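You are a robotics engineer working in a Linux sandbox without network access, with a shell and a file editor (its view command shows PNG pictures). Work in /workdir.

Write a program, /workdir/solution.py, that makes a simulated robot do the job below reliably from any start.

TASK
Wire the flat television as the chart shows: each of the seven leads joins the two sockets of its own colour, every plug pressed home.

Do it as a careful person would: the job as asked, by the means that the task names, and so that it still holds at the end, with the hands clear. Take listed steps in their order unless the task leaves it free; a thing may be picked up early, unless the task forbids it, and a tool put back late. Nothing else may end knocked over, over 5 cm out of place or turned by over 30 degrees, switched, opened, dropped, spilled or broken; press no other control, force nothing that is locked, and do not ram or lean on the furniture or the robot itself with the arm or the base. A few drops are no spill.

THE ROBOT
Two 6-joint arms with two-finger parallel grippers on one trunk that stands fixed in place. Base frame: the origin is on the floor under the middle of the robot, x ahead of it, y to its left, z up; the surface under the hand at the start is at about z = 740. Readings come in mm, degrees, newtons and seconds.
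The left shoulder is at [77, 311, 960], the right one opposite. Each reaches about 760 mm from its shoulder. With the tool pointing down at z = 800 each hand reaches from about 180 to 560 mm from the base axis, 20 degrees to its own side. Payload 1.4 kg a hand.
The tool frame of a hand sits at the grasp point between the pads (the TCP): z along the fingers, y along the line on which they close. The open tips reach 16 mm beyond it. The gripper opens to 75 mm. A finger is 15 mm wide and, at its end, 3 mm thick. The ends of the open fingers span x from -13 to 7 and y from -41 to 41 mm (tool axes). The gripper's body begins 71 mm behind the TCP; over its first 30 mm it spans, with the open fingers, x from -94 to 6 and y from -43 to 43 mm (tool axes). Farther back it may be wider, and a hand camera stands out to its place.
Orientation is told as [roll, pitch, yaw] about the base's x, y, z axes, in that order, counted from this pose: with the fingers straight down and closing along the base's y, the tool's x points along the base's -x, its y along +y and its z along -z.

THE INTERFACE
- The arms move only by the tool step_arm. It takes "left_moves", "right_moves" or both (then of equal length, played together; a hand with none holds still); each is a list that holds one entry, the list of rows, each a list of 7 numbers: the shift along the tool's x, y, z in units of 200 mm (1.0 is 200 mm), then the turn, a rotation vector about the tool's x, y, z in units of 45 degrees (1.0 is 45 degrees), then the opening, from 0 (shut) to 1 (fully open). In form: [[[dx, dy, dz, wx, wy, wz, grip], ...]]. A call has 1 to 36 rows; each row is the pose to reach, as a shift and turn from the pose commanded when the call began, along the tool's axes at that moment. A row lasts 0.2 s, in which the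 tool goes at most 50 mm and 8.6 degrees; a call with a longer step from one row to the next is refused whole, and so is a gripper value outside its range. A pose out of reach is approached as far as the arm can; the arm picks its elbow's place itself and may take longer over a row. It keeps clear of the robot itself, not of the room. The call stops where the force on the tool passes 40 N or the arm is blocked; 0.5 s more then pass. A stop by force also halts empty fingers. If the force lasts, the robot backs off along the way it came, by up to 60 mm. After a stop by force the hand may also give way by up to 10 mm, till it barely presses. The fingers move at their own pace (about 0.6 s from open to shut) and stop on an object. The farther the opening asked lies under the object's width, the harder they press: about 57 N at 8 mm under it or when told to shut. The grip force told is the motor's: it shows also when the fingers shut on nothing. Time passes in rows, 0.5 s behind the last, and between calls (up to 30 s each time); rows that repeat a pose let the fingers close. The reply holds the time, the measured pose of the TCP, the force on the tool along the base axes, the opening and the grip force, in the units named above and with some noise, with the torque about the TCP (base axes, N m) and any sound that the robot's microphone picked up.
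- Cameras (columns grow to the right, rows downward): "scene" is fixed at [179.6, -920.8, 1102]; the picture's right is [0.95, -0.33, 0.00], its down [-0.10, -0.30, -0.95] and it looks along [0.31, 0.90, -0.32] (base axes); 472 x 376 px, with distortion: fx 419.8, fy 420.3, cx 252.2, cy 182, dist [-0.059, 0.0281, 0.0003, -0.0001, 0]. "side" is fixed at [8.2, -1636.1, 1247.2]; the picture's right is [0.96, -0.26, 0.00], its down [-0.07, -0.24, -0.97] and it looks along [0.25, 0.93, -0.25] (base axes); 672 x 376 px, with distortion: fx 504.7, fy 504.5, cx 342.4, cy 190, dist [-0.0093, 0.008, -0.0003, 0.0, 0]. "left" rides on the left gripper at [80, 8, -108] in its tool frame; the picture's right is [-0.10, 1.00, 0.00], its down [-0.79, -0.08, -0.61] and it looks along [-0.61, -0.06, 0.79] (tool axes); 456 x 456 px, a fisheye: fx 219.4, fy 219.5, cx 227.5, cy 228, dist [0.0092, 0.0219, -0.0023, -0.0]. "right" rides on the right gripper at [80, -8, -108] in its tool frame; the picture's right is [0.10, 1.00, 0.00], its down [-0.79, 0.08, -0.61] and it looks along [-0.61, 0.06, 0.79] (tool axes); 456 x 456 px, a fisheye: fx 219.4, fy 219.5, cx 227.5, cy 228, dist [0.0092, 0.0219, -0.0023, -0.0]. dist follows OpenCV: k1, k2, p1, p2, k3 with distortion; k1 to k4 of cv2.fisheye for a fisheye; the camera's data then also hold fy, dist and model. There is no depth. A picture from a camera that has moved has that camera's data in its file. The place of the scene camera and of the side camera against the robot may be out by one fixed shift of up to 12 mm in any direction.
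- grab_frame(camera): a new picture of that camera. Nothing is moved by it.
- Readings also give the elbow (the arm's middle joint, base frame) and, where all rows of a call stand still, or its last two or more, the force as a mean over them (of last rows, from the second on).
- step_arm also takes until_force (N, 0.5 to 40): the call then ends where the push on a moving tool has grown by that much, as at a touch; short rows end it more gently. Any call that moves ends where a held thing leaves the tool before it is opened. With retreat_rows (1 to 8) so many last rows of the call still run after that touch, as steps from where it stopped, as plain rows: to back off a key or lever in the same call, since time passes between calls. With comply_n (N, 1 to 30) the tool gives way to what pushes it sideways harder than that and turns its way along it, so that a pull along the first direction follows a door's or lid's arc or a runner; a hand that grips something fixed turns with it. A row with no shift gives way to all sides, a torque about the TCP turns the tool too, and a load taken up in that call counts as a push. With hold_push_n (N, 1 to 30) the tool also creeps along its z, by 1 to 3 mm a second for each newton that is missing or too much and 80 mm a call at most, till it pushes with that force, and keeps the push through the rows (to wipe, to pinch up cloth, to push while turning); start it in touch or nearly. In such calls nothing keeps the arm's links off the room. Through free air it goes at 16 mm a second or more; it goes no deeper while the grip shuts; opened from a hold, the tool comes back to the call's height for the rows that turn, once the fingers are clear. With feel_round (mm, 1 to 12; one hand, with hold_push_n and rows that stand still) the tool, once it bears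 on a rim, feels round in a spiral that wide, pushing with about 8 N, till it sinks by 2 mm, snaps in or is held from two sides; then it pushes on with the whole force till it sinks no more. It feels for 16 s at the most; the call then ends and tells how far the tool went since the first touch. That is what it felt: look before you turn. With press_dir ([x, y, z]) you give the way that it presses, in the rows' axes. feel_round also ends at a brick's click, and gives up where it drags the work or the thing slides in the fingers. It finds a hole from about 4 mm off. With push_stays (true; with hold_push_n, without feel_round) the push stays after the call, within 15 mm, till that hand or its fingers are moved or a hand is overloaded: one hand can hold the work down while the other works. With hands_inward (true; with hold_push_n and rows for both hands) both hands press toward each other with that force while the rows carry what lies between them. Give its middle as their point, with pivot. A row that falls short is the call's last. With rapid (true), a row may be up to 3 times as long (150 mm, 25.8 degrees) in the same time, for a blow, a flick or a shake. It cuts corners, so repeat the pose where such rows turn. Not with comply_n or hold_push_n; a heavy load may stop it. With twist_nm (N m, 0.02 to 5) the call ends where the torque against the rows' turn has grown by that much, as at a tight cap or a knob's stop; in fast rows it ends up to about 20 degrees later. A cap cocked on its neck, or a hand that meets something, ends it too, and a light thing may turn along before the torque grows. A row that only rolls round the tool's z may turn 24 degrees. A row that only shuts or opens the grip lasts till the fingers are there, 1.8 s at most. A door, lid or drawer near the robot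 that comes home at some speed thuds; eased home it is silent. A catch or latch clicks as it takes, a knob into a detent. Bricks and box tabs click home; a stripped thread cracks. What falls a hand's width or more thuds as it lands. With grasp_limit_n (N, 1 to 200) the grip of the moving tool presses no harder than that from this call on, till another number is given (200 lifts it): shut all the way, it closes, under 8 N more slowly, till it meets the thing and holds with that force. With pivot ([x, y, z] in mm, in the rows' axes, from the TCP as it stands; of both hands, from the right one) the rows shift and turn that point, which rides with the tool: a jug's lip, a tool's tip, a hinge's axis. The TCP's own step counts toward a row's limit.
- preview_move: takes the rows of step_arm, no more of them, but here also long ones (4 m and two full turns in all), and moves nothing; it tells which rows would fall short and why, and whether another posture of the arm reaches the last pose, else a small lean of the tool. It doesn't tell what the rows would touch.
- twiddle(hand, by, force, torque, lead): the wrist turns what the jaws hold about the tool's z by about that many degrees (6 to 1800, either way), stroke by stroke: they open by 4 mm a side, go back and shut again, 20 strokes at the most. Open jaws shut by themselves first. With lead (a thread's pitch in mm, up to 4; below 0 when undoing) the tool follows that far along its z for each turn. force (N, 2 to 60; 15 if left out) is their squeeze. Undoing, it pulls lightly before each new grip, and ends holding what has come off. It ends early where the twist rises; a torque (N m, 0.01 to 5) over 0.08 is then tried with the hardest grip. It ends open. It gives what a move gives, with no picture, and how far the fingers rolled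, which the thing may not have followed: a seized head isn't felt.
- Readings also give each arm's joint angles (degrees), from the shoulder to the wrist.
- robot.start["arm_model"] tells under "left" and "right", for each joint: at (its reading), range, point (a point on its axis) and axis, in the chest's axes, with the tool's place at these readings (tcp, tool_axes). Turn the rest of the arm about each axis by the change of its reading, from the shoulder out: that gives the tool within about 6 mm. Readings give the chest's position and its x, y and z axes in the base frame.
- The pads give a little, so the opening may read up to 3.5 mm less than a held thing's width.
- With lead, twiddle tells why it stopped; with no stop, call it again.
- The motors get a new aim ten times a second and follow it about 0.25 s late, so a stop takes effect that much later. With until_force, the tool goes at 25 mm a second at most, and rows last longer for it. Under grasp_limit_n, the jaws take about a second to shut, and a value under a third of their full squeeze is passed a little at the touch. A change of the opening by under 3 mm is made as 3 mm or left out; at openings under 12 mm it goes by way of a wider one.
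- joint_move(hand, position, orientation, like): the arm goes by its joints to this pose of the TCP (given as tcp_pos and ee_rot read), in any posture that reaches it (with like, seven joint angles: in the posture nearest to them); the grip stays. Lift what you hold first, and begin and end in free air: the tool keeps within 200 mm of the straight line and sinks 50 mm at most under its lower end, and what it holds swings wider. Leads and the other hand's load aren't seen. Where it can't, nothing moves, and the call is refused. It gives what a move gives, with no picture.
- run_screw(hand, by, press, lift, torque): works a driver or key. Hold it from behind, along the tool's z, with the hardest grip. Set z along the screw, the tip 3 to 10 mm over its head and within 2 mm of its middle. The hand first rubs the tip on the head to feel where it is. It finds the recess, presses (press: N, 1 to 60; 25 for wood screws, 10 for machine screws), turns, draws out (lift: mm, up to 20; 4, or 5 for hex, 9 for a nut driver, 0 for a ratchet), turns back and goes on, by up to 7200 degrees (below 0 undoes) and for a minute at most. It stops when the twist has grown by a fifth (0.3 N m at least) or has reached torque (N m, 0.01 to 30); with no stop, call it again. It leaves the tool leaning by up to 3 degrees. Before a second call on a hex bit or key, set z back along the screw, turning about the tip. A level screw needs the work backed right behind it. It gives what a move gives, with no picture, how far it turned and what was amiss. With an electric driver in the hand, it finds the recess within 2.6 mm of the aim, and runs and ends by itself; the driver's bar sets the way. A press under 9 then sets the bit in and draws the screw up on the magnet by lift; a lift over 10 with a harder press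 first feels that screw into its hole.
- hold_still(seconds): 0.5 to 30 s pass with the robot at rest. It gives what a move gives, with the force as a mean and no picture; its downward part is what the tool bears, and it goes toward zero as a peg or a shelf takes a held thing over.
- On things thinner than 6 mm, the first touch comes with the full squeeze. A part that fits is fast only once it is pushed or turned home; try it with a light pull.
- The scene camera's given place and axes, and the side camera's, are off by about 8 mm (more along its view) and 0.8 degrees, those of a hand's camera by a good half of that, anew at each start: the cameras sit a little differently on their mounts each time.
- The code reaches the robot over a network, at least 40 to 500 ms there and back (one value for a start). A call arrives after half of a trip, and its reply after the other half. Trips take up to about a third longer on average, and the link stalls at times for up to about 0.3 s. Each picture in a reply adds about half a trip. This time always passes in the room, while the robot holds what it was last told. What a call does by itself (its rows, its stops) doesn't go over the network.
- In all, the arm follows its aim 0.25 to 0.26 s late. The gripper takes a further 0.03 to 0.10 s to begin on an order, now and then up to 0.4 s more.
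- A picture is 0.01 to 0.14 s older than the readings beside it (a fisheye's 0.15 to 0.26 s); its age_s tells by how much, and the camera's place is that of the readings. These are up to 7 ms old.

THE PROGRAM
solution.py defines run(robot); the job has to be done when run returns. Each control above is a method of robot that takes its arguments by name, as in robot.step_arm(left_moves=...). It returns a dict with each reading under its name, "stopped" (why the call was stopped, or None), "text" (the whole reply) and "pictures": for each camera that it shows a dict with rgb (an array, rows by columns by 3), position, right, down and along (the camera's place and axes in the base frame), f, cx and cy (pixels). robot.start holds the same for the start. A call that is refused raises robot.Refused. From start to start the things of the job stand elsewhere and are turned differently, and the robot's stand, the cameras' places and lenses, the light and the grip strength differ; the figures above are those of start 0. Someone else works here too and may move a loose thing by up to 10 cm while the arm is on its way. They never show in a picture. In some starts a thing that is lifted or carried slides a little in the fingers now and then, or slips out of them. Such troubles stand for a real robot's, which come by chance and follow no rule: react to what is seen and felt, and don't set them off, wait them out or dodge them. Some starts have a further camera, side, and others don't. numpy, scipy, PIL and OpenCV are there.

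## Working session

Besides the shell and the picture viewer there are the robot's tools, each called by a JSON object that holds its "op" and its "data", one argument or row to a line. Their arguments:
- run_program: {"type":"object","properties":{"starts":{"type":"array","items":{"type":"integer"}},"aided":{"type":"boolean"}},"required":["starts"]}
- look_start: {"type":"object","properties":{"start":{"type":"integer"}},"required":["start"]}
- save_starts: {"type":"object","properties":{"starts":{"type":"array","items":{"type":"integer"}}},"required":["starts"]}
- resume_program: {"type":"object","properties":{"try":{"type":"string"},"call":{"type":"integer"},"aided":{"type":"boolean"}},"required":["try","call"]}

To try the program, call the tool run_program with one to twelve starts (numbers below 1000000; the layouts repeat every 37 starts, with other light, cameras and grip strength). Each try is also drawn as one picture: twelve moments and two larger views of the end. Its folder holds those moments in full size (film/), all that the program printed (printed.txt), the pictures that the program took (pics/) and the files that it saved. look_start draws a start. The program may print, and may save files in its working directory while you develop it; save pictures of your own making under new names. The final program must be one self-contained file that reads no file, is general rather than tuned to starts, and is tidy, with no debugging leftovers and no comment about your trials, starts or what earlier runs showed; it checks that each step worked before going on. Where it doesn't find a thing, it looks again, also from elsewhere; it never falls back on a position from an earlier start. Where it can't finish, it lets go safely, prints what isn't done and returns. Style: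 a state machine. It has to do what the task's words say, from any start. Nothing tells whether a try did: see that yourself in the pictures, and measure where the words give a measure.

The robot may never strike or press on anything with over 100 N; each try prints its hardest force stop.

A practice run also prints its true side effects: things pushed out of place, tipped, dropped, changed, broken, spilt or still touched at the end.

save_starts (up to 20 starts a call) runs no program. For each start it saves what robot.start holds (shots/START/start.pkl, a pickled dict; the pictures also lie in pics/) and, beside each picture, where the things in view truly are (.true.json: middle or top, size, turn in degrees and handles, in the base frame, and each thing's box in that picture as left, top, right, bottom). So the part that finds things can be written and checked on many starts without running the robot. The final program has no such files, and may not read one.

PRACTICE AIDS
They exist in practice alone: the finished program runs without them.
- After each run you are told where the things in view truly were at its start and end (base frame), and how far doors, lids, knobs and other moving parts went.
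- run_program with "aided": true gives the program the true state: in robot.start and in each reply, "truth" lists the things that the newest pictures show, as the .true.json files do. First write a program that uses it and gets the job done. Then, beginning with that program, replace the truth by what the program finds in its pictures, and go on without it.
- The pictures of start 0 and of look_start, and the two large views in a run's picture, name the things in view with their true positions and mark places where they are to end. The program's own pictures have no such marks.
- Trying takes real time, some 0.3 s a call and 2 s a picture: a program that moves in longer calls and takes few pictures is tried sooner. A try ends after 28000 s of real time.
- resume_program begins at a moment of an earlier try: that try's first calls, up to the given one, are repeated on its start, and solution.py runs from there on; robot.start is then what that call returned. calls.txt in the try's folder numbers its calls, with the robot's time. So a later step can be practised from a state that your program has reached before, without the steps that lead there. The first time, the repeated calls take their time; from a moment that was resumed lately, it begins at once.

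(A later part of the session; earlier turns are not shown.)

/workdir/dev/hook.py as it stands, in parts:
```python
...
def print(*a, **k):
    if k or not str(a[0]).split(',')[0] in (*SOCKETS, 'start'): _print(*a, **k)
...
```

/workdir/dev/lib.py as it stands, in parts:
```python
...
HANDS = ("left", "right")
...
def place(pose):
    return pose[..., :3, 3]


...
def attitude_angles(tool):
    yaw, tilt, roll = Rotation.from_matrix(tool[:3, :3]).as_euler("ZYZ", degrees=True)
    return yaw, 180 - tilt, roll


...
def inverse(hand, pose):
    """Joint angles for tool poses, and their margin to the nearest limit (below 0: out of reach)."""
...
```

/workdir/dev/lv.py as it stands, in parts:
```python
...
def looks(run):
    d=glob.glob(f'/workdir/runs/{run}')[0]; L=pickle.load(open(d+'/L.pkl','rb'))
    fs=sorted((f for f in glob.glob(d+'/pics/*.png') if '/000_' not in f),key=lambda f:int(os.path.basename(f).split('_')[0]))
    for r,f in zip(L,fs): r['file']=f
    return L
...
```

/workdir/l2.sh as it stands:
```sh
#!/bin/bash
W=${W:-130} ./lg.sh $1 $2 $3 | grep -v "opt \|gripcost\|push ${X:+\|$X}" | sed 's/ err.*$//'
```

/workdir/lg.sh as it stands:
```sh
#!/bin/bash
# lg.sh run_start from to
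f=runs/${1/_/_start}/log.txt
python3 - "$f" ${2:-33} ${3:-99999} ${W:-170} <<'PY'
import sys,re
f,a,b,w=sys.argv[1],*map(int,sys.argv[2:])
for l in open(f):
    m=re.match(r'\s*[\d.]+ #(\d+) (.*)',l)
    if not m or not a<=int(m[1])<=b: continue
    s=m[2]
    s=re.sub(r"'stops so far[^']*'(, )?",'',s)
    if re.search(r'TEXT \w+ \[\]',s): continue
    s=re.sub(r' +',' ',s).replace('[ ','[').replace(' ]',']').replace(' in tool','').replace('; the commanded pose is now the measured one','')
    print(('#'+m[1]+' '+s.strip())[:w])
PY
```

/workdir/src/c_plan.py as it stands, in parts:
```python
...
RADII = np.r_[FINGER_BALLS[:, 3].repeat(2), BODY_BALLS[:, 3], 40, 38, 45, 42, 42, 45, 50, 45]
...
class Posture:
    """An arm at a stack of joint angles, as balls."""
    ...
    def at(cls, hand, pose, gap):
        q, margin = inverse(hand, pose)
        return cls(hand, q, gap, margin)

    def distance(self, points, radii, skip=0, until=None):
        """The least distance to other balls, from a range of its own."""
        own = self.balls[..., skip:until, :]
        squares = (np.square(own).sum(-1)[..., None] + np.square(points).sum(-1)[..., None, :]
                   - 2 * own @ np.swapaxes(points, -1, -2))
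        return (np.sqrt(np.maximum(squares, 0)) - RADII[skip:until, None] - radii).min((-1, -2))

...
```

View /workdir/v/a.png

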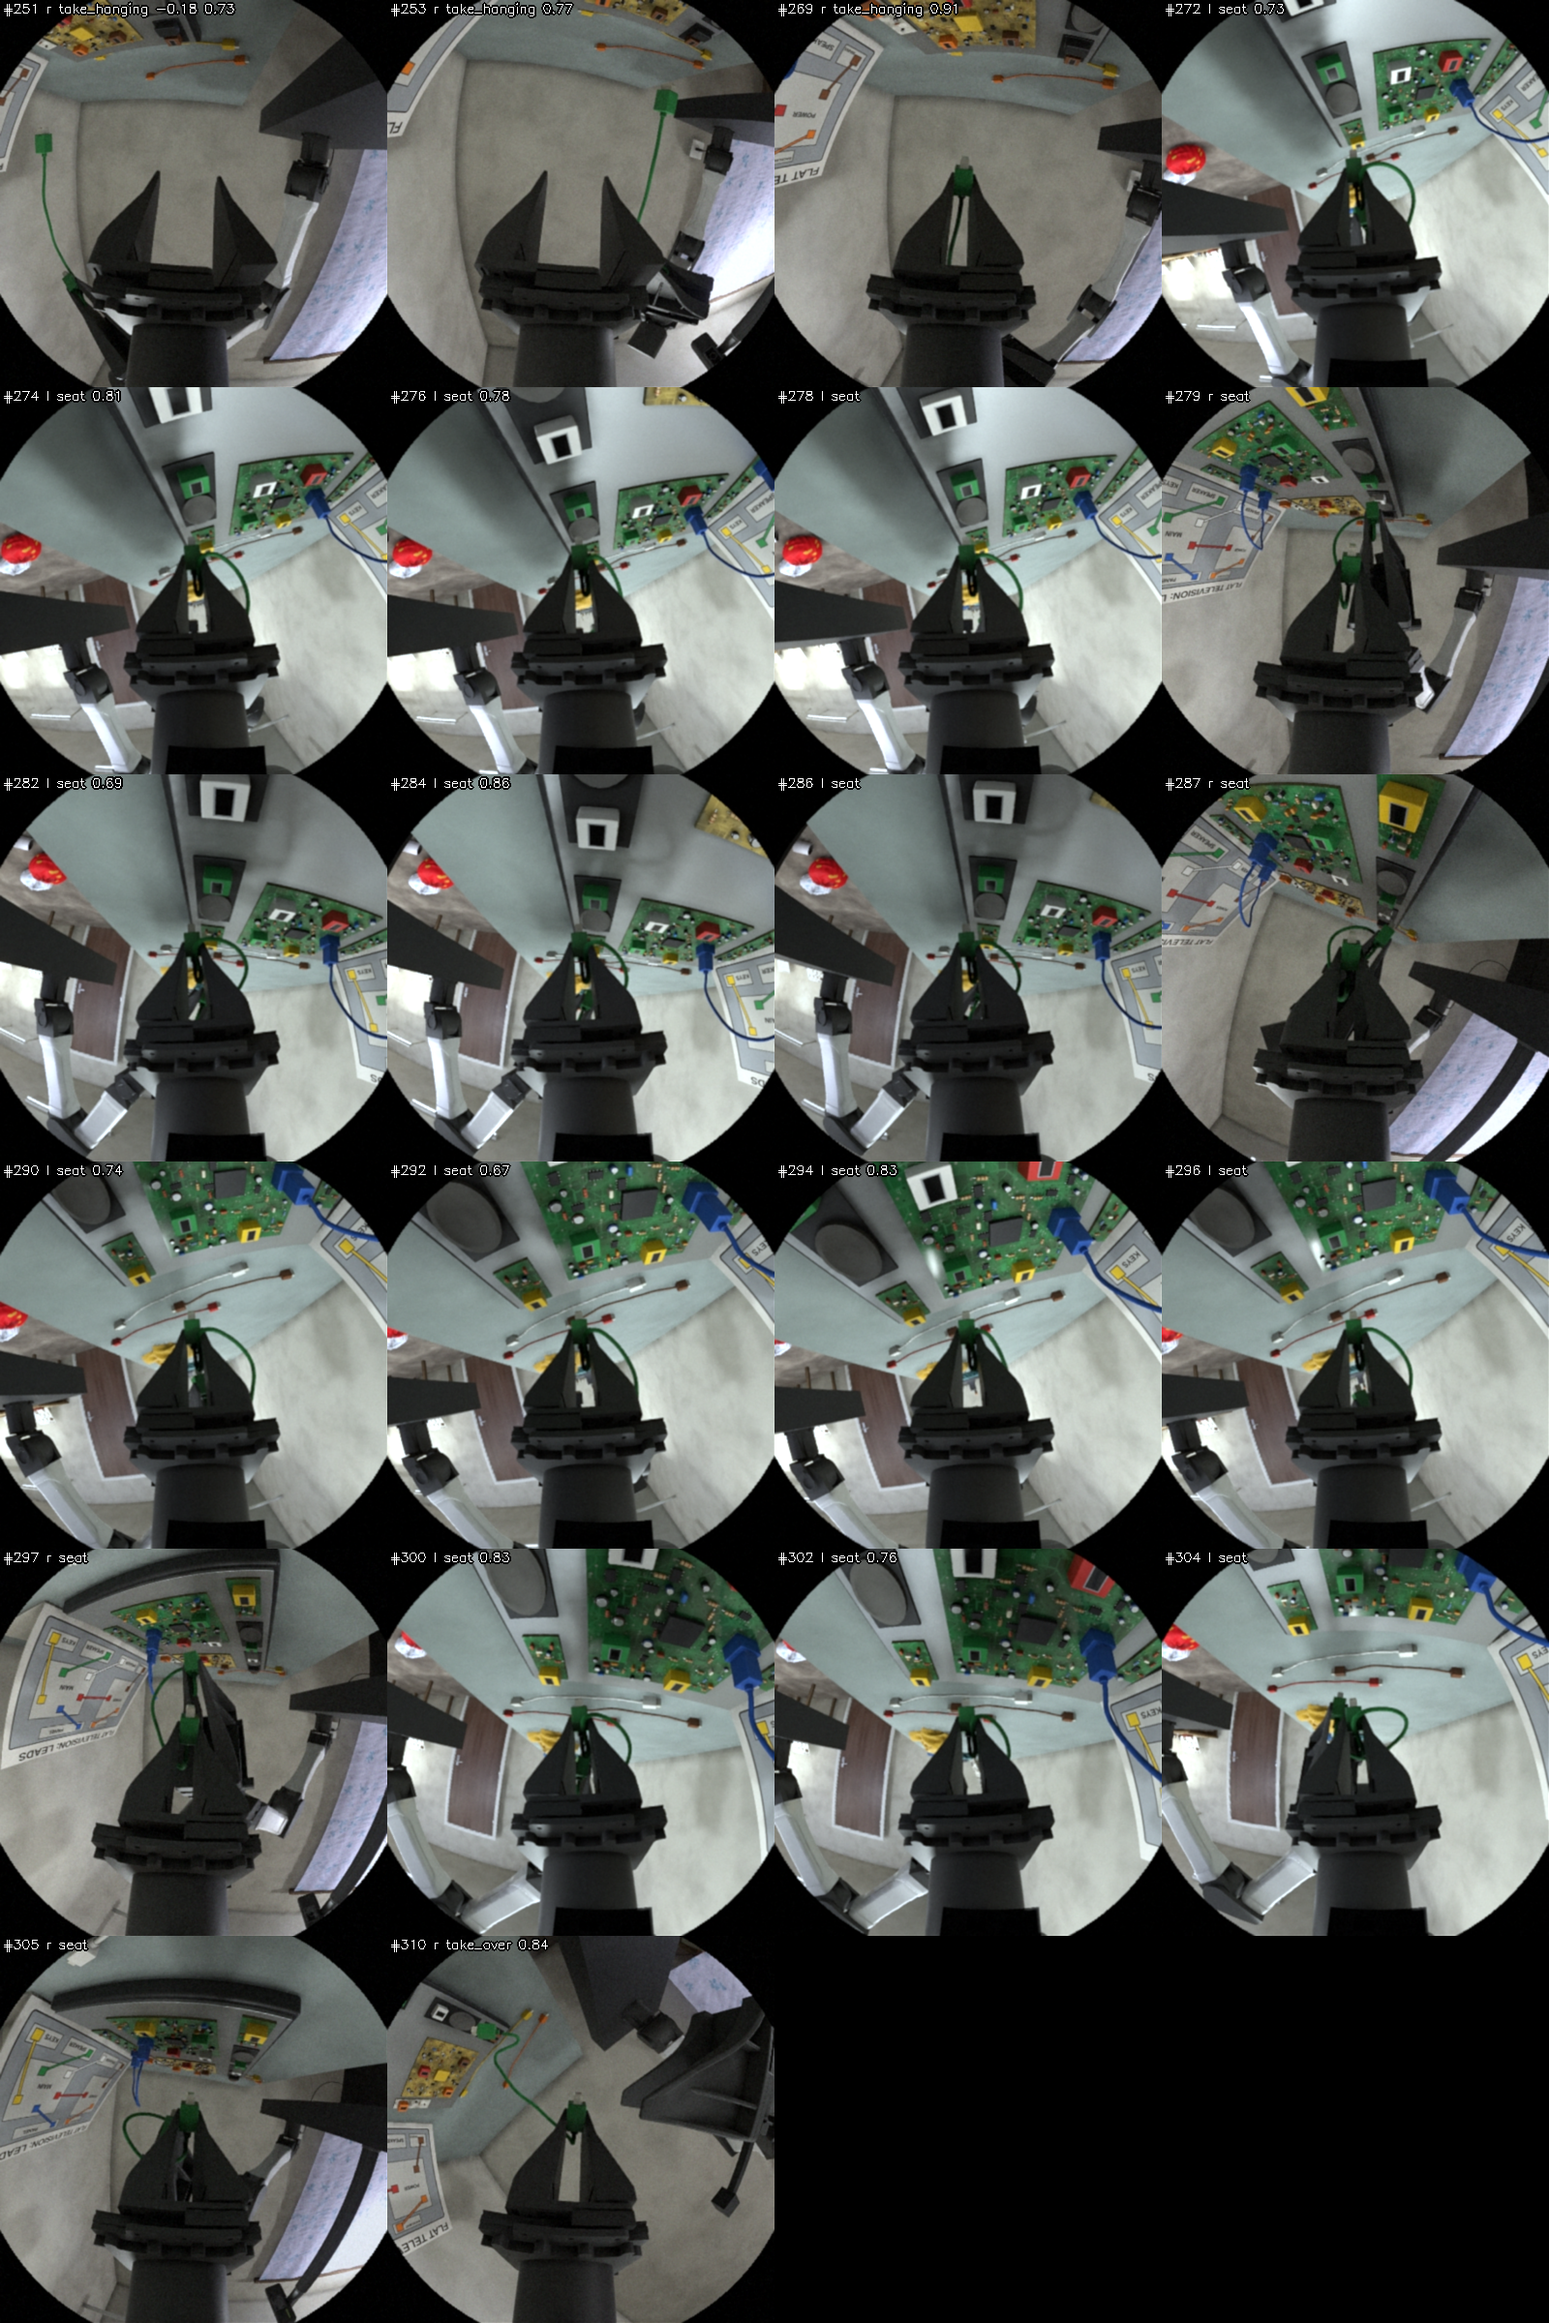

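```bash
cd /workdir && cat dev/u.py | head -30; sed -n 1,260p src/c_plan.py
```

```text
import sys,pickle,json,glob,os,time; sys.path.insert(0,'/workdir/dev')
from lib import *
np.set_printoptions(precision=2,suppress=True,linewidth=220)
def tool_of(r,h): return frame(Rotation.from_euler('xyz',r[h+'_ee_rot'],degrees=True).as_matrix(),r[h+'_tcp_pos'])@DOWN
def cam_of(p):
    u,_,v=np.linalg.svd(np.array([p['right'],p['down'],p['along']],float).T); return frame(u@v,p['position'])
def start(s): return pickle.load(open(f'/workdir/shots/{s}/start.pkl','rb'))
def nominal(h):
    s=SIDE[h]; u,_,v=np.linalg.svd(np.array([[-.0975*s,.995,0],[-.787,-.077*s,-.612],[-.609,-.06*s,.791]]).T); return frame(u@v,[80,8*s,-108])
def crop(v,c,r,sc,pts=(),gain=150):
    M=np.array([[sc,0,-(c[0]-r)*sc],[0,sc,-(c[1]-r)*sc]],float); im=cv2.warpAffine(v.rgb,M,(int(2*r*sc),)*2,flags=cv2.INTER_CUBIC)
    im=np.clip(im*gain,0,255).astype(np.uint8)[:,:,::-1].copy()
    for uv,col in pts:
        for p in np.atleast_2d(uv)@M[:,:2].T+M[:,2]: cv2.circle(im,(int(p[0]*16),int(p[1]*16)),14,col,-1,cv2.LINE_AA,4)
    return im
def label(im,t):
    for i,l in enumerate(str(t).split('\n')):
        cv2.putText(im,l,(3,13+14*i),0,.45,(0,0,0),3); cv2.putText(im,l,(3,13+14*i),0,.45,(255,255,255),1)
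    return im
def sheet(ims,n,f='/workdir/v/a.png'):
    h=max(i.shape[0] for i in ims); w=max(i.shape[1] for i in ims)
    ims=[cv2.copyMakeBorder(i,0,h-i.shape[0],0,w-i.shape[1],cv2.BORDER_CONSTANT) for i in ims]
    ims+=[ims[0]*0]*(-len(ims)%n); cv2.imwrite(f,np.vstack([np.hstack(ims[i:i+n]) for i in range(0,len(ims),n)]))
def loadpic(f):
    f=f.replace('.png',''); d=json.load(open(f+'.json')); d['rgb']=cv2.imread(f+'.png')[:,:,::-1].copy(); return d
def table_colour(p,tool,h):
    v=View(p,tool,nominal(h),75,np.ones(3)); px=v.rgb[v.free[...,0]>0]; r=px[:,0]/(px[:,1]+1); b=px[:,2]/(px[:,1]+1)
    px=px[(r>.85)&(r<1.1)&(b>.83)&(b<1.08)]; px=px[px[:,1]>np.percentile(px[:,1],60)]; return np.median(px,0)/TABLE_TINT
_m={}
def startview(s,h):
# ---------------------------------------------------------------- planning

# Balls (x, y, z, radius) that stand for a hand; a finger's y counts from its pad.
FINGER_BALLS = np.array([(3, 2, 12, 4), (-4, 2, 11, 4), (2, 3, 0, 5), (-14, 3, -1, 5), (0, 6, -17, 7),
                         (-28, 6, -18, 7), (-4, 10, -38, 11), (-46, 9, -40, 10), (-7, 14, -60, 15),
                         (-45, 14, -60, 15), (-78, 12, -62, 14)])
BODY_BALLS = np.array([*((x, y, -86, 19) for x in (-77, -44, -11) for y in (-26, 26)), (-44, 0, -122, 34),
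                       (10, 0, -128, 9), (35, 0, -128, 9), (60, 0, -128, 9), (90, 0, -125, 21)])
RADII = np.r_[FINGER_BALLS[:, 3].repeat(2), BODY_BALLS[:, 3], 40, 38, 45, 42, 42, 45, 50, 45]
FINGERS, HAND = 2 * len(FINGER_BALLS), 2 * len(FINGER_BALLS) + len(BODY_BALLS)
CAMERA = np.array([80.0, 0, -108])
# Where a hanging lead would meet the fingers' roots or the gripper's body, or pass on the wrong side of them.
BEHIND_FINGERS = (-94, -300, -400), (300, 300, -71)
STAND = (-200, -435, 0), (168, 435, 846)


def lack(value, wanted):
    """0 where a value is as large as wanted, 1 where it is zero, and more below that."""
    return np.square(np.maximum(wanted - value, 0) / wanted)


def optimise(cost, centre, spread, count=400):
    """The cheapest vector that random search finds round a centre, and its cost; cost takes a stack of them."""
    elite = np.array([centre])
    for width, size in ((1.2, 2 * count), *((width, count // 2) for width in (0.5, 0.3, 0.17, 0.09, 0.04))):
        noise = RANDOM.normal(size=(size, len(centre))) * RANDOM.uniform(0.2, 1.3, (size, 1))
        x = np.vstack([elite, elite[RANDOM.integers(len(elite), size=size)] + noise * width * spread])
        costs = cost(x)
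        elite = x[np.argsort(costs)[:max(2, int(20 * width))]]
    return elite[0], float(costs.min())


def best_of(rate, starts, spread, count):
    """What rate tells of the cheapest vector that is found from several starts; it tells the cost first."""
    x, _ = min((optimise(lambda x: rate(x)[0], start, spread, count) for start in starts), key=lambda found: found[1])
    return [part[0] for part in rate(x[None])]


class Posture:
    """An arm at a stack of joint angles, as balls."""

    def __init__(self, hand, q, gap, margin=None):
        joints, self.tool = joint_frames(hand, q)
        self.hand, self.q = hand, q
        self.margin = np.minimum(q - JOINT_LOW, JOINT_HIGH - q).min(-1) if margin is None else margin
        fingers = (FINGER_BALLS[:, None, :3] + [0, gap / 2, 0]) * [[1, 1, 1], [1, -1, 1]]
        (shoulder, _), (elbow, _), (knuckle, _), (wrist, axis) = joints[1:5]
        forearm = [knuckle + t * (elbow - knuckle) for t in np.linspace(0, 1, 5)]
        links = [wrist, wrist + 74 * SIDE[hand] * axis, *forearm, (shoulder + elbow) / 2]
        self.balls = np.concatenate([put(self.tool, np.vstack([*fingers, BODY_BALLS[:, :3]])), np.stack(links, -2)], -2)
        self.root = np.stack([shoulder * [0, 0, 1] + [60, 300 * SIDE[hand], -z] for z in (70, 0)]
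                             + [shoulder + t * (elbow - shoulder) for t in (0.2, 0.45, 0.7)], -2)

    @classmethod
    def at(cls, hand, pose, gap):
        q, margin = inverse(hand, pose)
        return cls(hand, q, gap, margin)

    def distance(self, points, radii, skip=0, until=None):
        """The least distance to other balls, from a range of its own."""
        own = self.balls[..., skip:until, :]
        squares = (np.square(own).sum(-1)[..., None] + np.square(points).sum(-1)[..., None, :]
                   - 2 * own @ np.swapaxes(points, -1, -2))
        return (np.sqrt(np.maximum(squares, 0)) - RADII[skip:until, None] - radii).min((-1, -2))

    def crowding(self, other, room=35):
        """The cost of being near the other arm."""
        return 3 * lack(self.distance(other.balls, RADII), room)

    def jostling(self, other):
        """The same, for hands whose fingers are to meet."""
        distances = self.distance(other.balls, RADII, FINGERS), other.distance(self.balls, RADII, FINGERS)
        return 3 * lack(np.minimum(*distances), 25)


def cable_length(colour):
    return LEAD_LENGTH[colour] - 7 - 2 * PLUG_BACK


def cable_curve(start, out, end, back, count=9):
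    """Points on a slack cable that leaves its two ends in these directions; a shorter one bends it sooner."""
    start, out, end, back = np.broadcast_arrays(start, out, end, back)
    handle = 25 + 0.3 * norm(end - start)[..., None]
    t = np.linspace(0, 1, count)[:, None]
    weights = np.hstack([(1 - t) ** 3, 3 * t * (1 - t) ** 2, 3 * t ** 2 * (1 - t), t ** 3])
    return weights @ np.stack([start, start + handle * out, end + handle * back, end], -2)


def curve_length(points):
    return norm(np.diff(points, axis=-2)).sum(-1)


def box_distance(points, low, high):
    outside = np.maximum(np.subtract(low, points), points - high)
    return norm(np.maximum(outside, 0)) + np.minimum(outside.max(-1), 0)


class Room:
    """What stands about: the table, the robot's stand, the television with its seated plugs, and the chart."""

    def __init__(self):
        self.tv, self.seated = tv_guess(420, 50, 0), set()

    def socket(self, colour, index):
        return self.tv @ shift(*SOCKETS[colour][index], 0)

    def local(self, points):
        return (points - place(self.tv)) @ self.tv[:3, :3]

    def off_tv(self, points):
        """How far points lie beside the television, seen from above."""
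        return box_distance(self.local(points)[..., :2], (-118, -206), (138, 206))

    def on_table(self, points):
        """Whether points lie beside the television and the chart."""
        x, y, _ = np.moveaxis(self.local(points), -1, 0)
        return (self.off_tv(points) > 4) & ((x < 165) | (np.abs(y) > 300)) & (points[..., 0] < 800)

    def from_edge(self, points):
        """How far points lie from the table's near edge, which runs a hand's width in front of the television."""
        return np.minimum(points[..., 0] - STAND[1][0], self.local(points)[..., 0] + 220)

    def ground(self, points):
        """Points set down on the table or the television, as a cable drapes over the two."""
        return flat_ground(points) + (SOCKET_TOP - 13 - TABLE_Z) * ramp(self.off_tv(points), 45, 5)[..., None] * Z

    def clearance(self, points, table=True):
        local = self.local(points)
        chart = np.maximum(0.94 * (185 + 0.35 * local[..., 2] - local[..., 0]), np.abs(local[..., 1]) - 290)
        tv, trunk = box_distance(local, (-118, -206, -99), (138, 206, -3)), norm(points[..., :2] - [-20, 0]) - 60
        return np.minimum.reduce([points[..., 2] - TABLE_Z * table, tv, chart, box_distance(points, *STAND), trunk])

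    def before_chart(self, eye, points):
        """How surely points show against the chart (0 to 1)."""
        x, y, _ = np.moveaxis(self.local(points), -1, 0)
        ahead, aside, _ = np.moveaxis(self.local(points) - self.local(eye), -1, 0)
        return ramp(np.abs(y + (230 - x) * aside / np.maximum(ahead, 1)), 380, 280)

    def plugs(self, sockets):
        return put(self.tv, [(*SOCKETS[colour][index], z) for colour, index in sockets for z in (10, 24)])

    def arches(self, sockets):
        """Points on the cables that run between these sockets."""
        ends = [put(self.tv, [(*xy, 20) for xy in SOCKETS[colour]])
                for colour, index in sockets if index and (colour, 0) in sockets]
        return np.vstack([0 * Z, *(cable_curve(a, 1.4 * Z, b, 1.4 * Z)[1:-1] for a, b in ends)])

    def headroom(self, points):
        """The clearance from the wired cables as well."""
        return np.minimum(self.clearance(points), norm(points[..., None, :] - self.arches(self.seated)).min(-1))

    def tangle(self, posture, sockets, skip=0, room=28):
        """The cost of being near the plugs in these sockets and near the cables between them."""
        if not sockets:
            return 0
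        return (3 * lack(posture.distance(self.plugs(sockets), 10, skip), 12)
                + 1.2 * np.minimum(lack(posture.distance(self.arches(sockets), 3), room), 3))

    def strain(self, posture, room=30, skip=0):
        """The cost of a posture: near a joint's limit, near straight, or nearer than room to anything.

        Fingers that are at work on something are skipped, and their hand may come closer to the cables.
        """
        clearance = (self.clearance(posture.balls) - RADII)[..., skip:].min(-1)
        base = np.minimum(posture.distance(posture.root[..., :2, :] * [1, -1, 1], 60),
                          posture.distance(posture.root, np.array([60, 60, 42, 42, 42]), until=HAND))
        limits = 3 * lack(posture.margin, 9) + 0.5 * lack(posture.q[..., 2] - JOINT_LOW[2], 35)
        return (limits + 3 * lack(clearance, room) + 3 * lack(base, 30)
                + self.tangle(posture, self.seated, skip, 28 if skip else 48))


# ---------------------------------------------------------------- how plugs are held and seated

STEEP_TILT, FLAT_TILT, EASY_TILT, TONGUE_TILT = 40, 52, 64, -90
LEAN, SIDE_LEAN, HOVER = 14.0, 12.0, 100.0
BEND, PICK_GAP, PASS_GAP, TAKE_GAP = 25.0, 26.0, 36.0, 44.0
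JOINT_STIFFNESS = np.array([80.0, 80, 80, 10, 10, 10])


class Hold:
    """How a hand holds a plug: the plug's pose in the tool's frame, and the tilt of its axis against the fingers.

    A plug is seated with a hold on its body.  The other hand can take it from there by its tongue, and hand it back.
    A hold may prove unfit to "seat" the plug, to "pass" it on, or to "hang" the lead from.
    """

    def __init__(self, plug, unfit=()):
        self.plug, self.unfit = plug, unfit
        self.tilt = np.degrees(np.arctan2(plug[0, 2], plug[2, 2]))
        self.wide = abs(roll_between(turn(Y, self.tilt), plug)) < 45
        self.front = put(inv(plug), [FINGER[3]])[0, 2]
        self.part = "body" if 0 < self.tilt < 105 and self.front < 11 else None
        if self.tilt < 0 and self.front > 6.5:
            self.part = "tongue"

    @classmethod
    @cache
    def usual(cls, wide, tilt):
        slant = abs(tilt - TONGUE_TILT)
        steepness = ramp(abs(tilt), 90, FLAT_TILT)
        middle = (17 + slant / 10, 0, 7.5) if slant < 12 else (2 + 1.5 * steepness, 0, 10.5 + 2 * steepness)
        return cls(shift(middle) @ turn(Y, tilt) @ turn(Z, 0 if wide else 90))

    def squared(self, wide):
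        """This hold once the pads have shut flat on the plug."""
        return Hold(shift(place(self.plug) * [1, 0, 1]) @ turn(Y, self.tilt) @ turn(Z, 0 if wide else 90))

    def unfit_to(self, *uses):
        return Hold(self.plug, self.unfit + uses)

    def suits(self, wanted, slack=0):
        """Whether this hold does for the one that is wanted."""
        aside = norm(place(inv(wanted.plug) @ self.plug)[:2])
        if "seat" in self.unfit or self.part != wanted.part or aside > 7 + slack:
            return False
        if self.part == "tongue":
            return self.front < 15
        return (self.wide == wanted.wide and -3 - slack < self.front < 8.5 + slack
                and 0.7 < self.tilt / wanted.tilt < 1.2 + slack / 20)

    def fills(self, gap):
        """Whether the fingers' gap is what it should be with this hold."""
        low = (10 if self.wide else 4.2) if self.part == "tongue" else (13.6 if self.wide else 10.5)
        return low < gap < (16.8 if self.wide else 13.6)

    def outlet(self, tool):
        """Where the cable leaves the plug, and in which direction."""
        plug = tool @ self.plug
        return place(plug) - PLUG_BACK * plug[..., :3, 2], -plug[..., :3, 2]

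    def draping(self, tool):
        """The cost of an attitude in which the cable has to bend far, or would come to rest on the hand."""
        up, angle = tool[..., 2, :3], np.radians(abs(self.tilt) - 10)
        clear = up @ [np.sign(self.tilt) * np.cos(angle), 0, -np.sin(angle)]
        clear = clear + np.clip((abs(self.tilt) - FLAT_TILT) / 55, 0, 0.7)
        return lack(clear, 0.7) + 0.15 * np.square(up[..., 1]) + 0.25 * lack(1 - self.outlet(tool)[1][..., 2], 1)

    def winding(self, tool, end):
        """The cost of the cable's other end lying behind the fingers, so that it might wind round one (0 to 1)."""
        x, _, z = np.moveaxis(unit(put(inv(tool), end[..., None, :])[..., 0, :] - place(self.plug)), -1, 0)
        x = x * np.sign(self.tilt)
        behind = np.clip(np.arctan2(z, x), -np.pi / 2, 0.17)
        return np.square(ramp(x * np.cos(behind) + z * np.sin(behind), 0.62, 1))

    def far(self, tool, colour):
        """The far plug's pose when it hangs free."""
        start, way = self.outlet(tool)
        angle = np.arccos(np.clip(-way[..., 2:], -1, 1))
        drop = cable_length(colour) + PLUG_BACK - 2 * BEND * (1 - np.cos(angle / 2))
        at = start + unit(way * [1, 1, 0]) * 2 * BEND * np.sin(angle / 2) - drop * Z
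        rot = turn(unit(np.cross(way, -Z)), np.degrees(angle[..., 0])) @ tool @ self.plug @ turn(X, 180)
        return frame(rot[..., :3, :3], at)


@cache
def route(holds, goals, kinked, depth=5):
    """How the hands get from their holds to seating the plugs: the effort, and the take that comes first, if any.

    A goal is the hand and the hold that seat a plug.  A take is (hand, hold, hanging): that hand takes the plug that
    hangs from the other hand, or the one in its fingers.
```

```bash
cd /workdir && sed -n 260,395p src/c_plan.py; cat > /tmp/t1.py <<'E'
import sys; sys.path.insert(0,'/workdir/dev')
from lv import *
L=looks(sys.argv[1]); lo,hi=map(int,sys.argv[2:4])
last={}
for r in L:
    if lo<=r['n']<=hi:
        last[r['h']]=r
        s=f"#{r['n']} {r['h']} {r['state']} {place(r['tool']).round()} {np.round(attitude_angles(r['tool']))} q {inverse(r['h'],r['tool'])[0].round()}"
        if len(last)==2 and abs(last['left']['n']-last['right']['n'])<2:
            P={h:Posture.at(h,last[h]['tool'],12) for h in HANDS}
            s+=f" DIST {P['left'].distance(P['right'].balls,RADII):.0f}"
        print(s)
E
python /tmp/t1.py 044_start25 269 306; echo; python /tmp/t1.py 044_start23 326 360;  echo; python /tmp/t1.py 044_start8 258 290
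```

```text
    hangs from the other hand, or the one in its fingers.
    """
    if not goals:
        return 0, None
    routes, loose, easy = [(np.inf, None)], len(goals) == 2, Hold.usual(False, EASY_TILT)
    for hand, own, offered in zip(HANDS, holds, holds[::-1]):
        takes, body = [], dict(goals[::-1]).get(hand, easy)
        hangs = loose and offered and "hang" not in offered.unfit
        if hand == goals[0][0] and own and own.suits(body) and (hangs or not loose):
            routes.append((route((None, offered)[::SIDE[hand]], goals[1:], kinked, 2)[0], None))
        if offered and offered.part and "pass" not in offered.unfit:
            other_part = body if offered.part == "tongue" else Hold.usual(True, TONGUE_TILT)
            takes.append((0.2 if loose else 0.25, other_part, None))
        if hangs:
            takes.append((0.35 + 0.3 * kinked, easy, offered))
        if hangs and body.tilt > STEEP_TILT + 1:
            takes.append((0.4 + 0.9 * kinked, body, offered))
        for effort, hold, kept in takes if depth else ():
            rest = route((hold, kept)[::SIDE[hand]], goals, kinked, depth - 1)[0]
            routes.append((effort + 0.15 * bool(own) + rest, (hand, hold, bool(kept))))
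    return min(routes, key=lambda way: way[0])


def pressing(hand, q, point, force):
    """How far the joints' aims have to lead for a force at a point."""
    return np.degrees(force @ jacobian(hand, q, point)[:3] / JOINT_STIFFNESS)


class Berth:
    """One way for a hand to seat a plug: the socket, the hand's heading on the television, and its tilt."""

    def __init__(self, hand, colour, index, yaw, tilt):
        self.hand, self.colour, self.index, self.yaw = hand, colour, index, yaw
        self.key, self.hold = (colour, index), Hold.usual(yaw == 0, tilt)
        self.steep = tilt < FLAT_TILT
        self.name = hand, self.key, yaw, self.steep

    def mouth(self, tv):
        """The middle of the socket's mouth, with x along the hand's heading."""
        return tv @ shift(*SOCKETS[self.colour][self.index], 0) @ turn(Z, self.yaw)

    def plug(self, tv, tip, lean=0.0, side=0.0, spin=0.0):
        """The plug's pose with its tip here, leaning away from the hand and to the left, and spun about its axis."""
        return (self.mouth(tv) @ shift(tip) @ turn(Y, lean) @ turn(X, -side) @ DOWN
                @ turn(Z, spin + (0 if self.hold.wide else 90)) @ shift(0, 0, -PLUG_TIP))

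    def seated(self, tv):
        return self.plug(tv, (SEAT_HEIGHT - PLUG_TIP) * Z)

    def postures(self, tv, side=0.0):
        """The arm with the plug home, at the socket's mouth, and above it."""
        plugs = [self.seated(tv), self.plug(tv, 3 * Z, LEAN, side), self.plug(tv, HOVER * Z, LEAN, side)]
        return Posture.at(self.hand, np.array(plugs) @ inv(self.hold.plug), 22)

    def leaving(self, tv):
        """The arm once it has let go of the seated plug and drawn back."""
        return Posture.at(self.hand, self.seated(tv) @ inv(self.hold.plug) @ shift(0, 0, -45), 26)

    def aims(self, tv, forces, *leans):
        """The postures to which the arm is told to go for these forces, given along the mouth's axes."""
        q, mouth = inverse(self.hand, self.plug(tv, -3 * Z, *leans) @ inv(self.hold.plug))[0], self.mouth(tv)
        return Posture(self.hand, q + pressing(self.hand, q, place(mouth), np.array(forces) @ mouth[:3, :3].T), 22)

    def refusal(self, tv, forces, *leans):
        """The cost of aims for these forces that lie beyond a joint's limit or in the robot's stand."""
        aims = self.aims(tv, forces, *leans)
        return lack(aims.margin, 4) + 2 * lack((box_distance(aims.balls, *STAND) - RADII).min(-1), 26)

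    def thrust(self, tv):
        """The cost, and the force for each newton of pressing down; near the stand it has to slant away from that."""
        slants = np.linspace(0, 0.5, 11)
        forces = (slants[:, None] * X - Z) @ self.mouth(tv)[:3, :3]
        costs = self.refusal(tv, np.array([18, 28])[:, None, None] * forces).max(0) + np.square(slants)
        return costs.min(), forces[costs.argmin()]

    def cornering(self, side):
        """The forces that slide the tongue's low corner across the slot, and then along it into its corner."""
        return ((8, 3 * side, -8), (3, 8 * side, -10)) if self.hold.wide else ((3, 7 * side, -8), (9, 2 * side, -10))

    def sides(self, room):
        """The ways in which the plug can lean aside as it enters, from the best on."""
        costs = {side: room.strain(self.postures(room.tv, side), 10, FINGERS)[1] - 1e-4 * side * self.yaw
                 + self.refusal(room.tv, self.cornering(np.sign(side)), LEAN, side).max()
                 for side in (SIDE_LEAN, -SIDE_LEAN)}
        return [side for side in sorted(costs, key=costs.get) if costs[side] < min(costs.values()) + 0.6]

    def cost(self, room):
        return (room.strain(self.postures(room.tv), 3, FINGERS).max() + self.thrust(room.tv)[0]
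                + 0.5 * room.tangle(self.leaving(room.tv), room.seated) + 0.25 * self.hold.wide + 0.5 * self.steep)


def wirings(room, colour):
    """The ways to wire a lead from the cheapest on, each (cost, first berth, second berth).

    It is easier with a plug in each hand; where only one hand reaches the sockets, the other feeds it the lead.
    """
    berths = [Berth(hand, colour, index, yaw, tilt)
              for hand, index, yaw, tilt in product(HANDS, (0, 1), (-90, 0, 90), (FLAT_TILT, STEEP_TILT))]
    costs, ways = {berth: berth.cost(room) for berth in berths}, []
    for second in (berth for berth in berths if berth.key not in room.seated):
        other = colour, 1 - second.index
        ahead = unit(place(inv(second.mouth(room.tv)) @ room.socket(*other)))[0]
        cost = costs[second] + room.tangle(second.postures(room.tv), {other}).max() + 0.4 * max(0.2 - ahead, 0)
        for first in (berth for berth in berths if berth.key == other):
            if first.hand == second.hand or not (first.steep or second.steep):
                feeding = (0.15 + 0.5 * first.steep) * (first.hand == second.hand and other not in room.seated)
                ways.append((cost + feeding + costs[first], first, second))
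    return sorted(ways, key=lambda way: way[0])


def plan_order(room):
    """The leads' order, so that the hands stay clear of what is wired."""
    options = {}
    for colour in SOCKETS:
        options[colour] = []
        for cost, first, second in wirings(room, colour)[:20]:
            postures = [berth.postures(room.tv) for berth in (first, second)]
            clash = {other: sum(room.tangle(posture, {(other, 0), (other, 1)}).max() for posture in postures)
                     for other in SOCKETS if other != colour}
            options[colour].append((cost, clash))
    plans = {frozenset(): (0.0, [])}
    for _ in SOCKETS:
        longer = {}
        for done, (total, steps) in plans.items():
            for colour in (colour for colour in SOCKETS if colour not in done):
                for cost, clash in options[colour]:
                    cost += total + sum(clash[other] for other in done)
                    if cost < longer.get(done | {colour}, (np.inf,))[0]:
                        longer[done | {colour}] = cost, steps + [colour]
        plans = longer
    return plans[frozenset(SOCKETS)][1]


#269 right take_hanging [441.  64. 944.] [76. 69. -2.] q [ 34.  24. 108. -14.  51. -21.]
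#272 left seat [363. -74. 862.] [-75.  45.  17.] q [ 48.  26. 110.   3.  71. -37.]
#274 left seat [356. -74. 829.] [-74.  45.  17.] q [ 49.  29. 115.  -6.  73. -35.]
#276 left seat [361. -52. 822.] [-74.  42.  16.] q [ 46.  28. 115.  -3.  72. -37.]
#278 left seat [356. -63. 839.] [-75.  43.  17.] q [ 48.  27. 114.   0.  72. -37.]
#279 right seat [ 365. -137.  891.] [76. 58. -1.] q [ 10.   3. 136.   7.  39. -51.] DIST 35
#282 left seat [364. -69. 826.] [-95.  44. -18.] q [ 41.  37.  97.  16.  56. -27.]
#284 left seat [367. -51. 821.] [-96.  42. -18.] q [ 40.  37.  98.  18.  56. -29.]
#286 left seat [362. -63. 835.] [-97.  42. -18.] q [ 41.  36.  96.  21.  56. -29.]
#287 right seat [ 384. -129.  856.] [ 76.  61. -21.] q [ 11.  11. 141.  -8.  38. -68.] DIST 36
#290 left seat [ 423. -170.  869.] [-75.  45.  15.] q [ 50.  48.  71.  19.  73. -34.]
#292 left seat [ 421. -171.  837.] [-74.  45.  17.] q [ 50.  50.  76.  12.  73. -34.]
#294 left seat [ 434. -152.  832.] [-71.  44.  19.] q [ 48.  49.  78.  11.  74. -36.]
#296 left seat [ 433. -170.  857.] [-72.  46.  20.] q [ 50.  49.  73.  14.  74. -36.]
#297 right seat [ 427. -224.  905.] [76. 63.  1.] q [ -8.  19. 113.  38.  28. -77.] DIST 25
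#300 left seat [ 428. -167.  834.] [-94.  44. -18.] q [ 45.  64.  48.  37.  58. -23.]
#302 left seat [ 445. -155.  837.] [-92.  44. -15.] q [ 43.  63.  49.  36.  58. -25.]
#304 left seat [ 452. -180.  889.] [-89.  48.  -9.] q [ 44.  63.  38.  40.  58. -25.]
#305 right seat [ 437. -223.  863.] [84. 62. -4.] q [ -7.  31. 105.  48.  28. -98.] DIST 18

#327 left take_hanging [378. -22. 969.] [-65.  74.   4.] q [ 37.   4. 134. -30.  64. -12.]
#331 left seat [382. 296. 844.] [87. 42.  6.] q [ 15.  25. 110.  55. 131.  99.]
#333 left seat [383. 286. 811.] [86. 41.  4.] q [ 16.  28. 113.  48. 130. 101.]
#335 left seat [391. 280. 810.] [83. 42. -0.] q [ 17.  29. 113.  47. 131. 103.]
#337 left seat [376. 290. 822.] [87. 44.  5.] q [ 17.  28. 112.  53. 132. 104.]
#340 left seat [403. 287. 822.] [101.  46.  32.] q [ 15.  44.  87.  73. 131.  93.]
#342 left seat [411. 280. 818.] [100.  44.  29.] q [ 15.  45.  87.  71. 130.  93.]
#344 left seat [403. 285. 827.] [102.  46.  32.] q [ 15.  44.  86.  75. 130.  94.]
#347 left seat [400. 268. 843.] [77. 39. -6.] q [ 17.  23. 112.  49. 129. 101.]
#349 left seat [399. 260. 812.] [78. 38. -4.] q [ 18.  27. 113.  44. 127. 102.]
#351 left seat [410. 258. 811.] [75. 38. -8.] q [ 18.  28. 112.  42. 128. 102.]
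#353 left seat [399. 262. 820.] [79. 39. -4.] q [ 18.  27. 112.  47. 128. 102.]
#356 left seat [411. 282. 820.] [99. 45. 29.] q [ 15.  44.  87.  71. 130.  93.]
#358 left seat [418. 277. 819.] [98. 44. 27.] q [ 15.  45.  86.  70. 130.  94.]
#360 left seat [413. 281. 825.] [99. 46. 28.] q [ 15.  44.  86.  73. 131.  95.]

#259 left take_hanging [409.  -4. 906.] [-90.  51.   4.] q [ 30.  24. 101.  23.  48. -51.]
#262 left seat [583.  58. 861.] [-39.  40. -29.] q [20. 48. 70. 23. 78. 15.]
#264 left seat [591.  61. 839.] [-37.  41. -28.] q [20. 51. 71. 18. 79. 16.]
#266 left seat [594.  68. 831.] [-32.  39. -27.] q [20. 52. 70. 19. 83. 17.]
#268 left seat [580.  52. 830.] [-36.  37. -31.] q [22. 52. 69. 22. 81. 19.]
#271 left seat [607. 102. 824.] [ 1. 35. 14.] q [ 23.  58.  57.  32. 104.   6.]
#273 left seat [606. 109. 815.] [ 1. 35. 17.] q [ 23.  58.  60.  30. 104.   4.]
#275 left seat [597. 104. 817.] [ 1. 33. 17.] q [ 24.  58.  59.  33. 103.   4.]
#279 left seat [611. 143. 841.] [-16.  36. -19.] q [14. 50. 70. 24. 89. 17.]
#281 left seat [614. 143. 823.] [-18.  37. -22.] q [14. 51. 72. 19. 87. 18.]
#283 left seat [614. 145. 817.] [-14.  36. -20.] q [14. 52. 71. 20. 90. 20.]
#285 left seat [616. 147. 815.] [-12.  36. -19.] q [14. 53. 71. 20. 91. 21.]
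#287 left seat [617. 149. 812.] [-16.  37. -20.] q [13. 53. 72. 18. 89. 18.]
#289 left seat [612. 149. 815.] [-16.  35. -20.] q [13. 53. 71. 21. 89. 18.]
```

```bash
cd /workdir && ./l2.sh 044_23 326 362 | grep -v " plug " ; ./l2.sh 044_8 258 292 | grep -v " plug "; R=228 S=380 N=4 RAW=1 python dev/lv.py 044_23:327-345 044_8:259-277
```

```text
#326 grip left 0 gap 12.0 z [377.5 -22.4 969.4]
#327 SEAT brown left ('left', ('brown', 1), 90, False) {'right': (-90, 12, 'w'), 'left': (53, 4, 'n')}
#331 tip [23.5 59.4 36.5] h 46.5 rot [3.2 10.5 0.7]
#333 tip [12.6 55.2 3.1] h 8.7 rot [1.4 11.7 1.2]
#335 tip [8.4 45.9 3.4] h 7.1 rot [-0.5 11. 1.7]
#340 tip [19.2 44.9 17.3] h 25.4 rot [21.7 10.8 -0.9]
#342 tip [13.2 34.8 12.] h 17.8 rot [19.6 11.5 -1.4]
#344 SETBACK the hand is held back
#344 RECOVER brown left {'right': (-90, 12, 'w'), 'left': (53, 4, 'n')}
#344 SEAT brown left ('left', ('brown', 1), 90, False) {'right': (-90, 12, 'w'), 'left': (53, 4, 'n')}
#347 tip [-7. 31.6 35.2] h 31.7 rot [-4.2 14.3 -0.7]
#349 tip [-16.6 32. 4.7] h -4.0 rot [-3.4 15.3 -0.9]
#351 tip [-17.5 20. 3.9] h -5.1 rot [-5.6 15.2 -1.2]
#356 tip [14.3 34.4 14.] h 20.3 rot [19.7 11. -1.8]
#358 tip [10.4 26.2 13.3] h 17.8 rot [18. 11.2 -1.9]
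#360 SETBACK the hand is held back
#360 RECOVER brown left {'right': (-90, 12, 'w'), 'left': (53, 4, 'n')}
#360 TAKE_OVER brown right -90 ('left', ('brown', 0), 0, False) {'right': (-90, 12, 'w'), 'left': (53, 4, 'n')}
#360 offer 0.32 [368. 7. 1089.] [-69. 41. -127.]
#360 lower right [238. 114. 1004.] [62. 85. -110.]
#362 grip right 44.0 gap 43.7 z [241. 112.2 1011.6]
#258 grip left 0 gap 15.0 z [408.9 -3.9 906.5]
#259 SEAT orange left ('left', ('orange', 1), 0, False) {'right': (-89, 10, 'w'), 'left': (51, 2, 'w')}
#262 tip [-49.3 -112.2 54.3] h 25.9 rot [-17.2 17.9 -20.1]
#264 tip [-40.1 -110.7 33.5] h 11.6 rot [-17.4 16.7 -18.7]
#266 tip [-36.6 -103.5 25.2] h 5.0 rot [-16.1 16.8 -15.3]
#271 tip [-18.9 -52.3 13.9] h 2.1 rot [8.8 16.3 -7.9]
#273 tip [-20.6 -46.4 5.1] h -8.0 rot [10.2 16.6 -11.6]
#275 SETBACK the hand is held back
#275 RECOVER orange left {'right': (-89, 10, 'w'), 'left': (51, 2, 'w')}
#276 rise lag [9.5 7.8]
#276 SEAT orange left ('left', ('orange', 1), 0, False) {'right': (-89, 10, 'w'), 'left': (51, 2, 'w')}
#279 tip [-15. -18.8 31.8] h 23.2 rot [-10.5 17. -1.1]
#281 tip [-11.2 -19.9 15.4] h 9.2 rot [-13.4 16.2 -3.6]
#283 tip [-11.1 -17.3 9.3] h 3.0 rot [-12.7 16.4 -1.8]
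#285 tip [-9.5 -15.4 6.8] h 1.3 rot [-11.1 16.7 2.7]
#287 tip [-8.3 -14.1 3.9] h -0.7 rot [-12.5 16. -2.3]
#292 tip [-1.3 5.5 18.2] h 17.4 rot [10.6 15.7 -3.]
```

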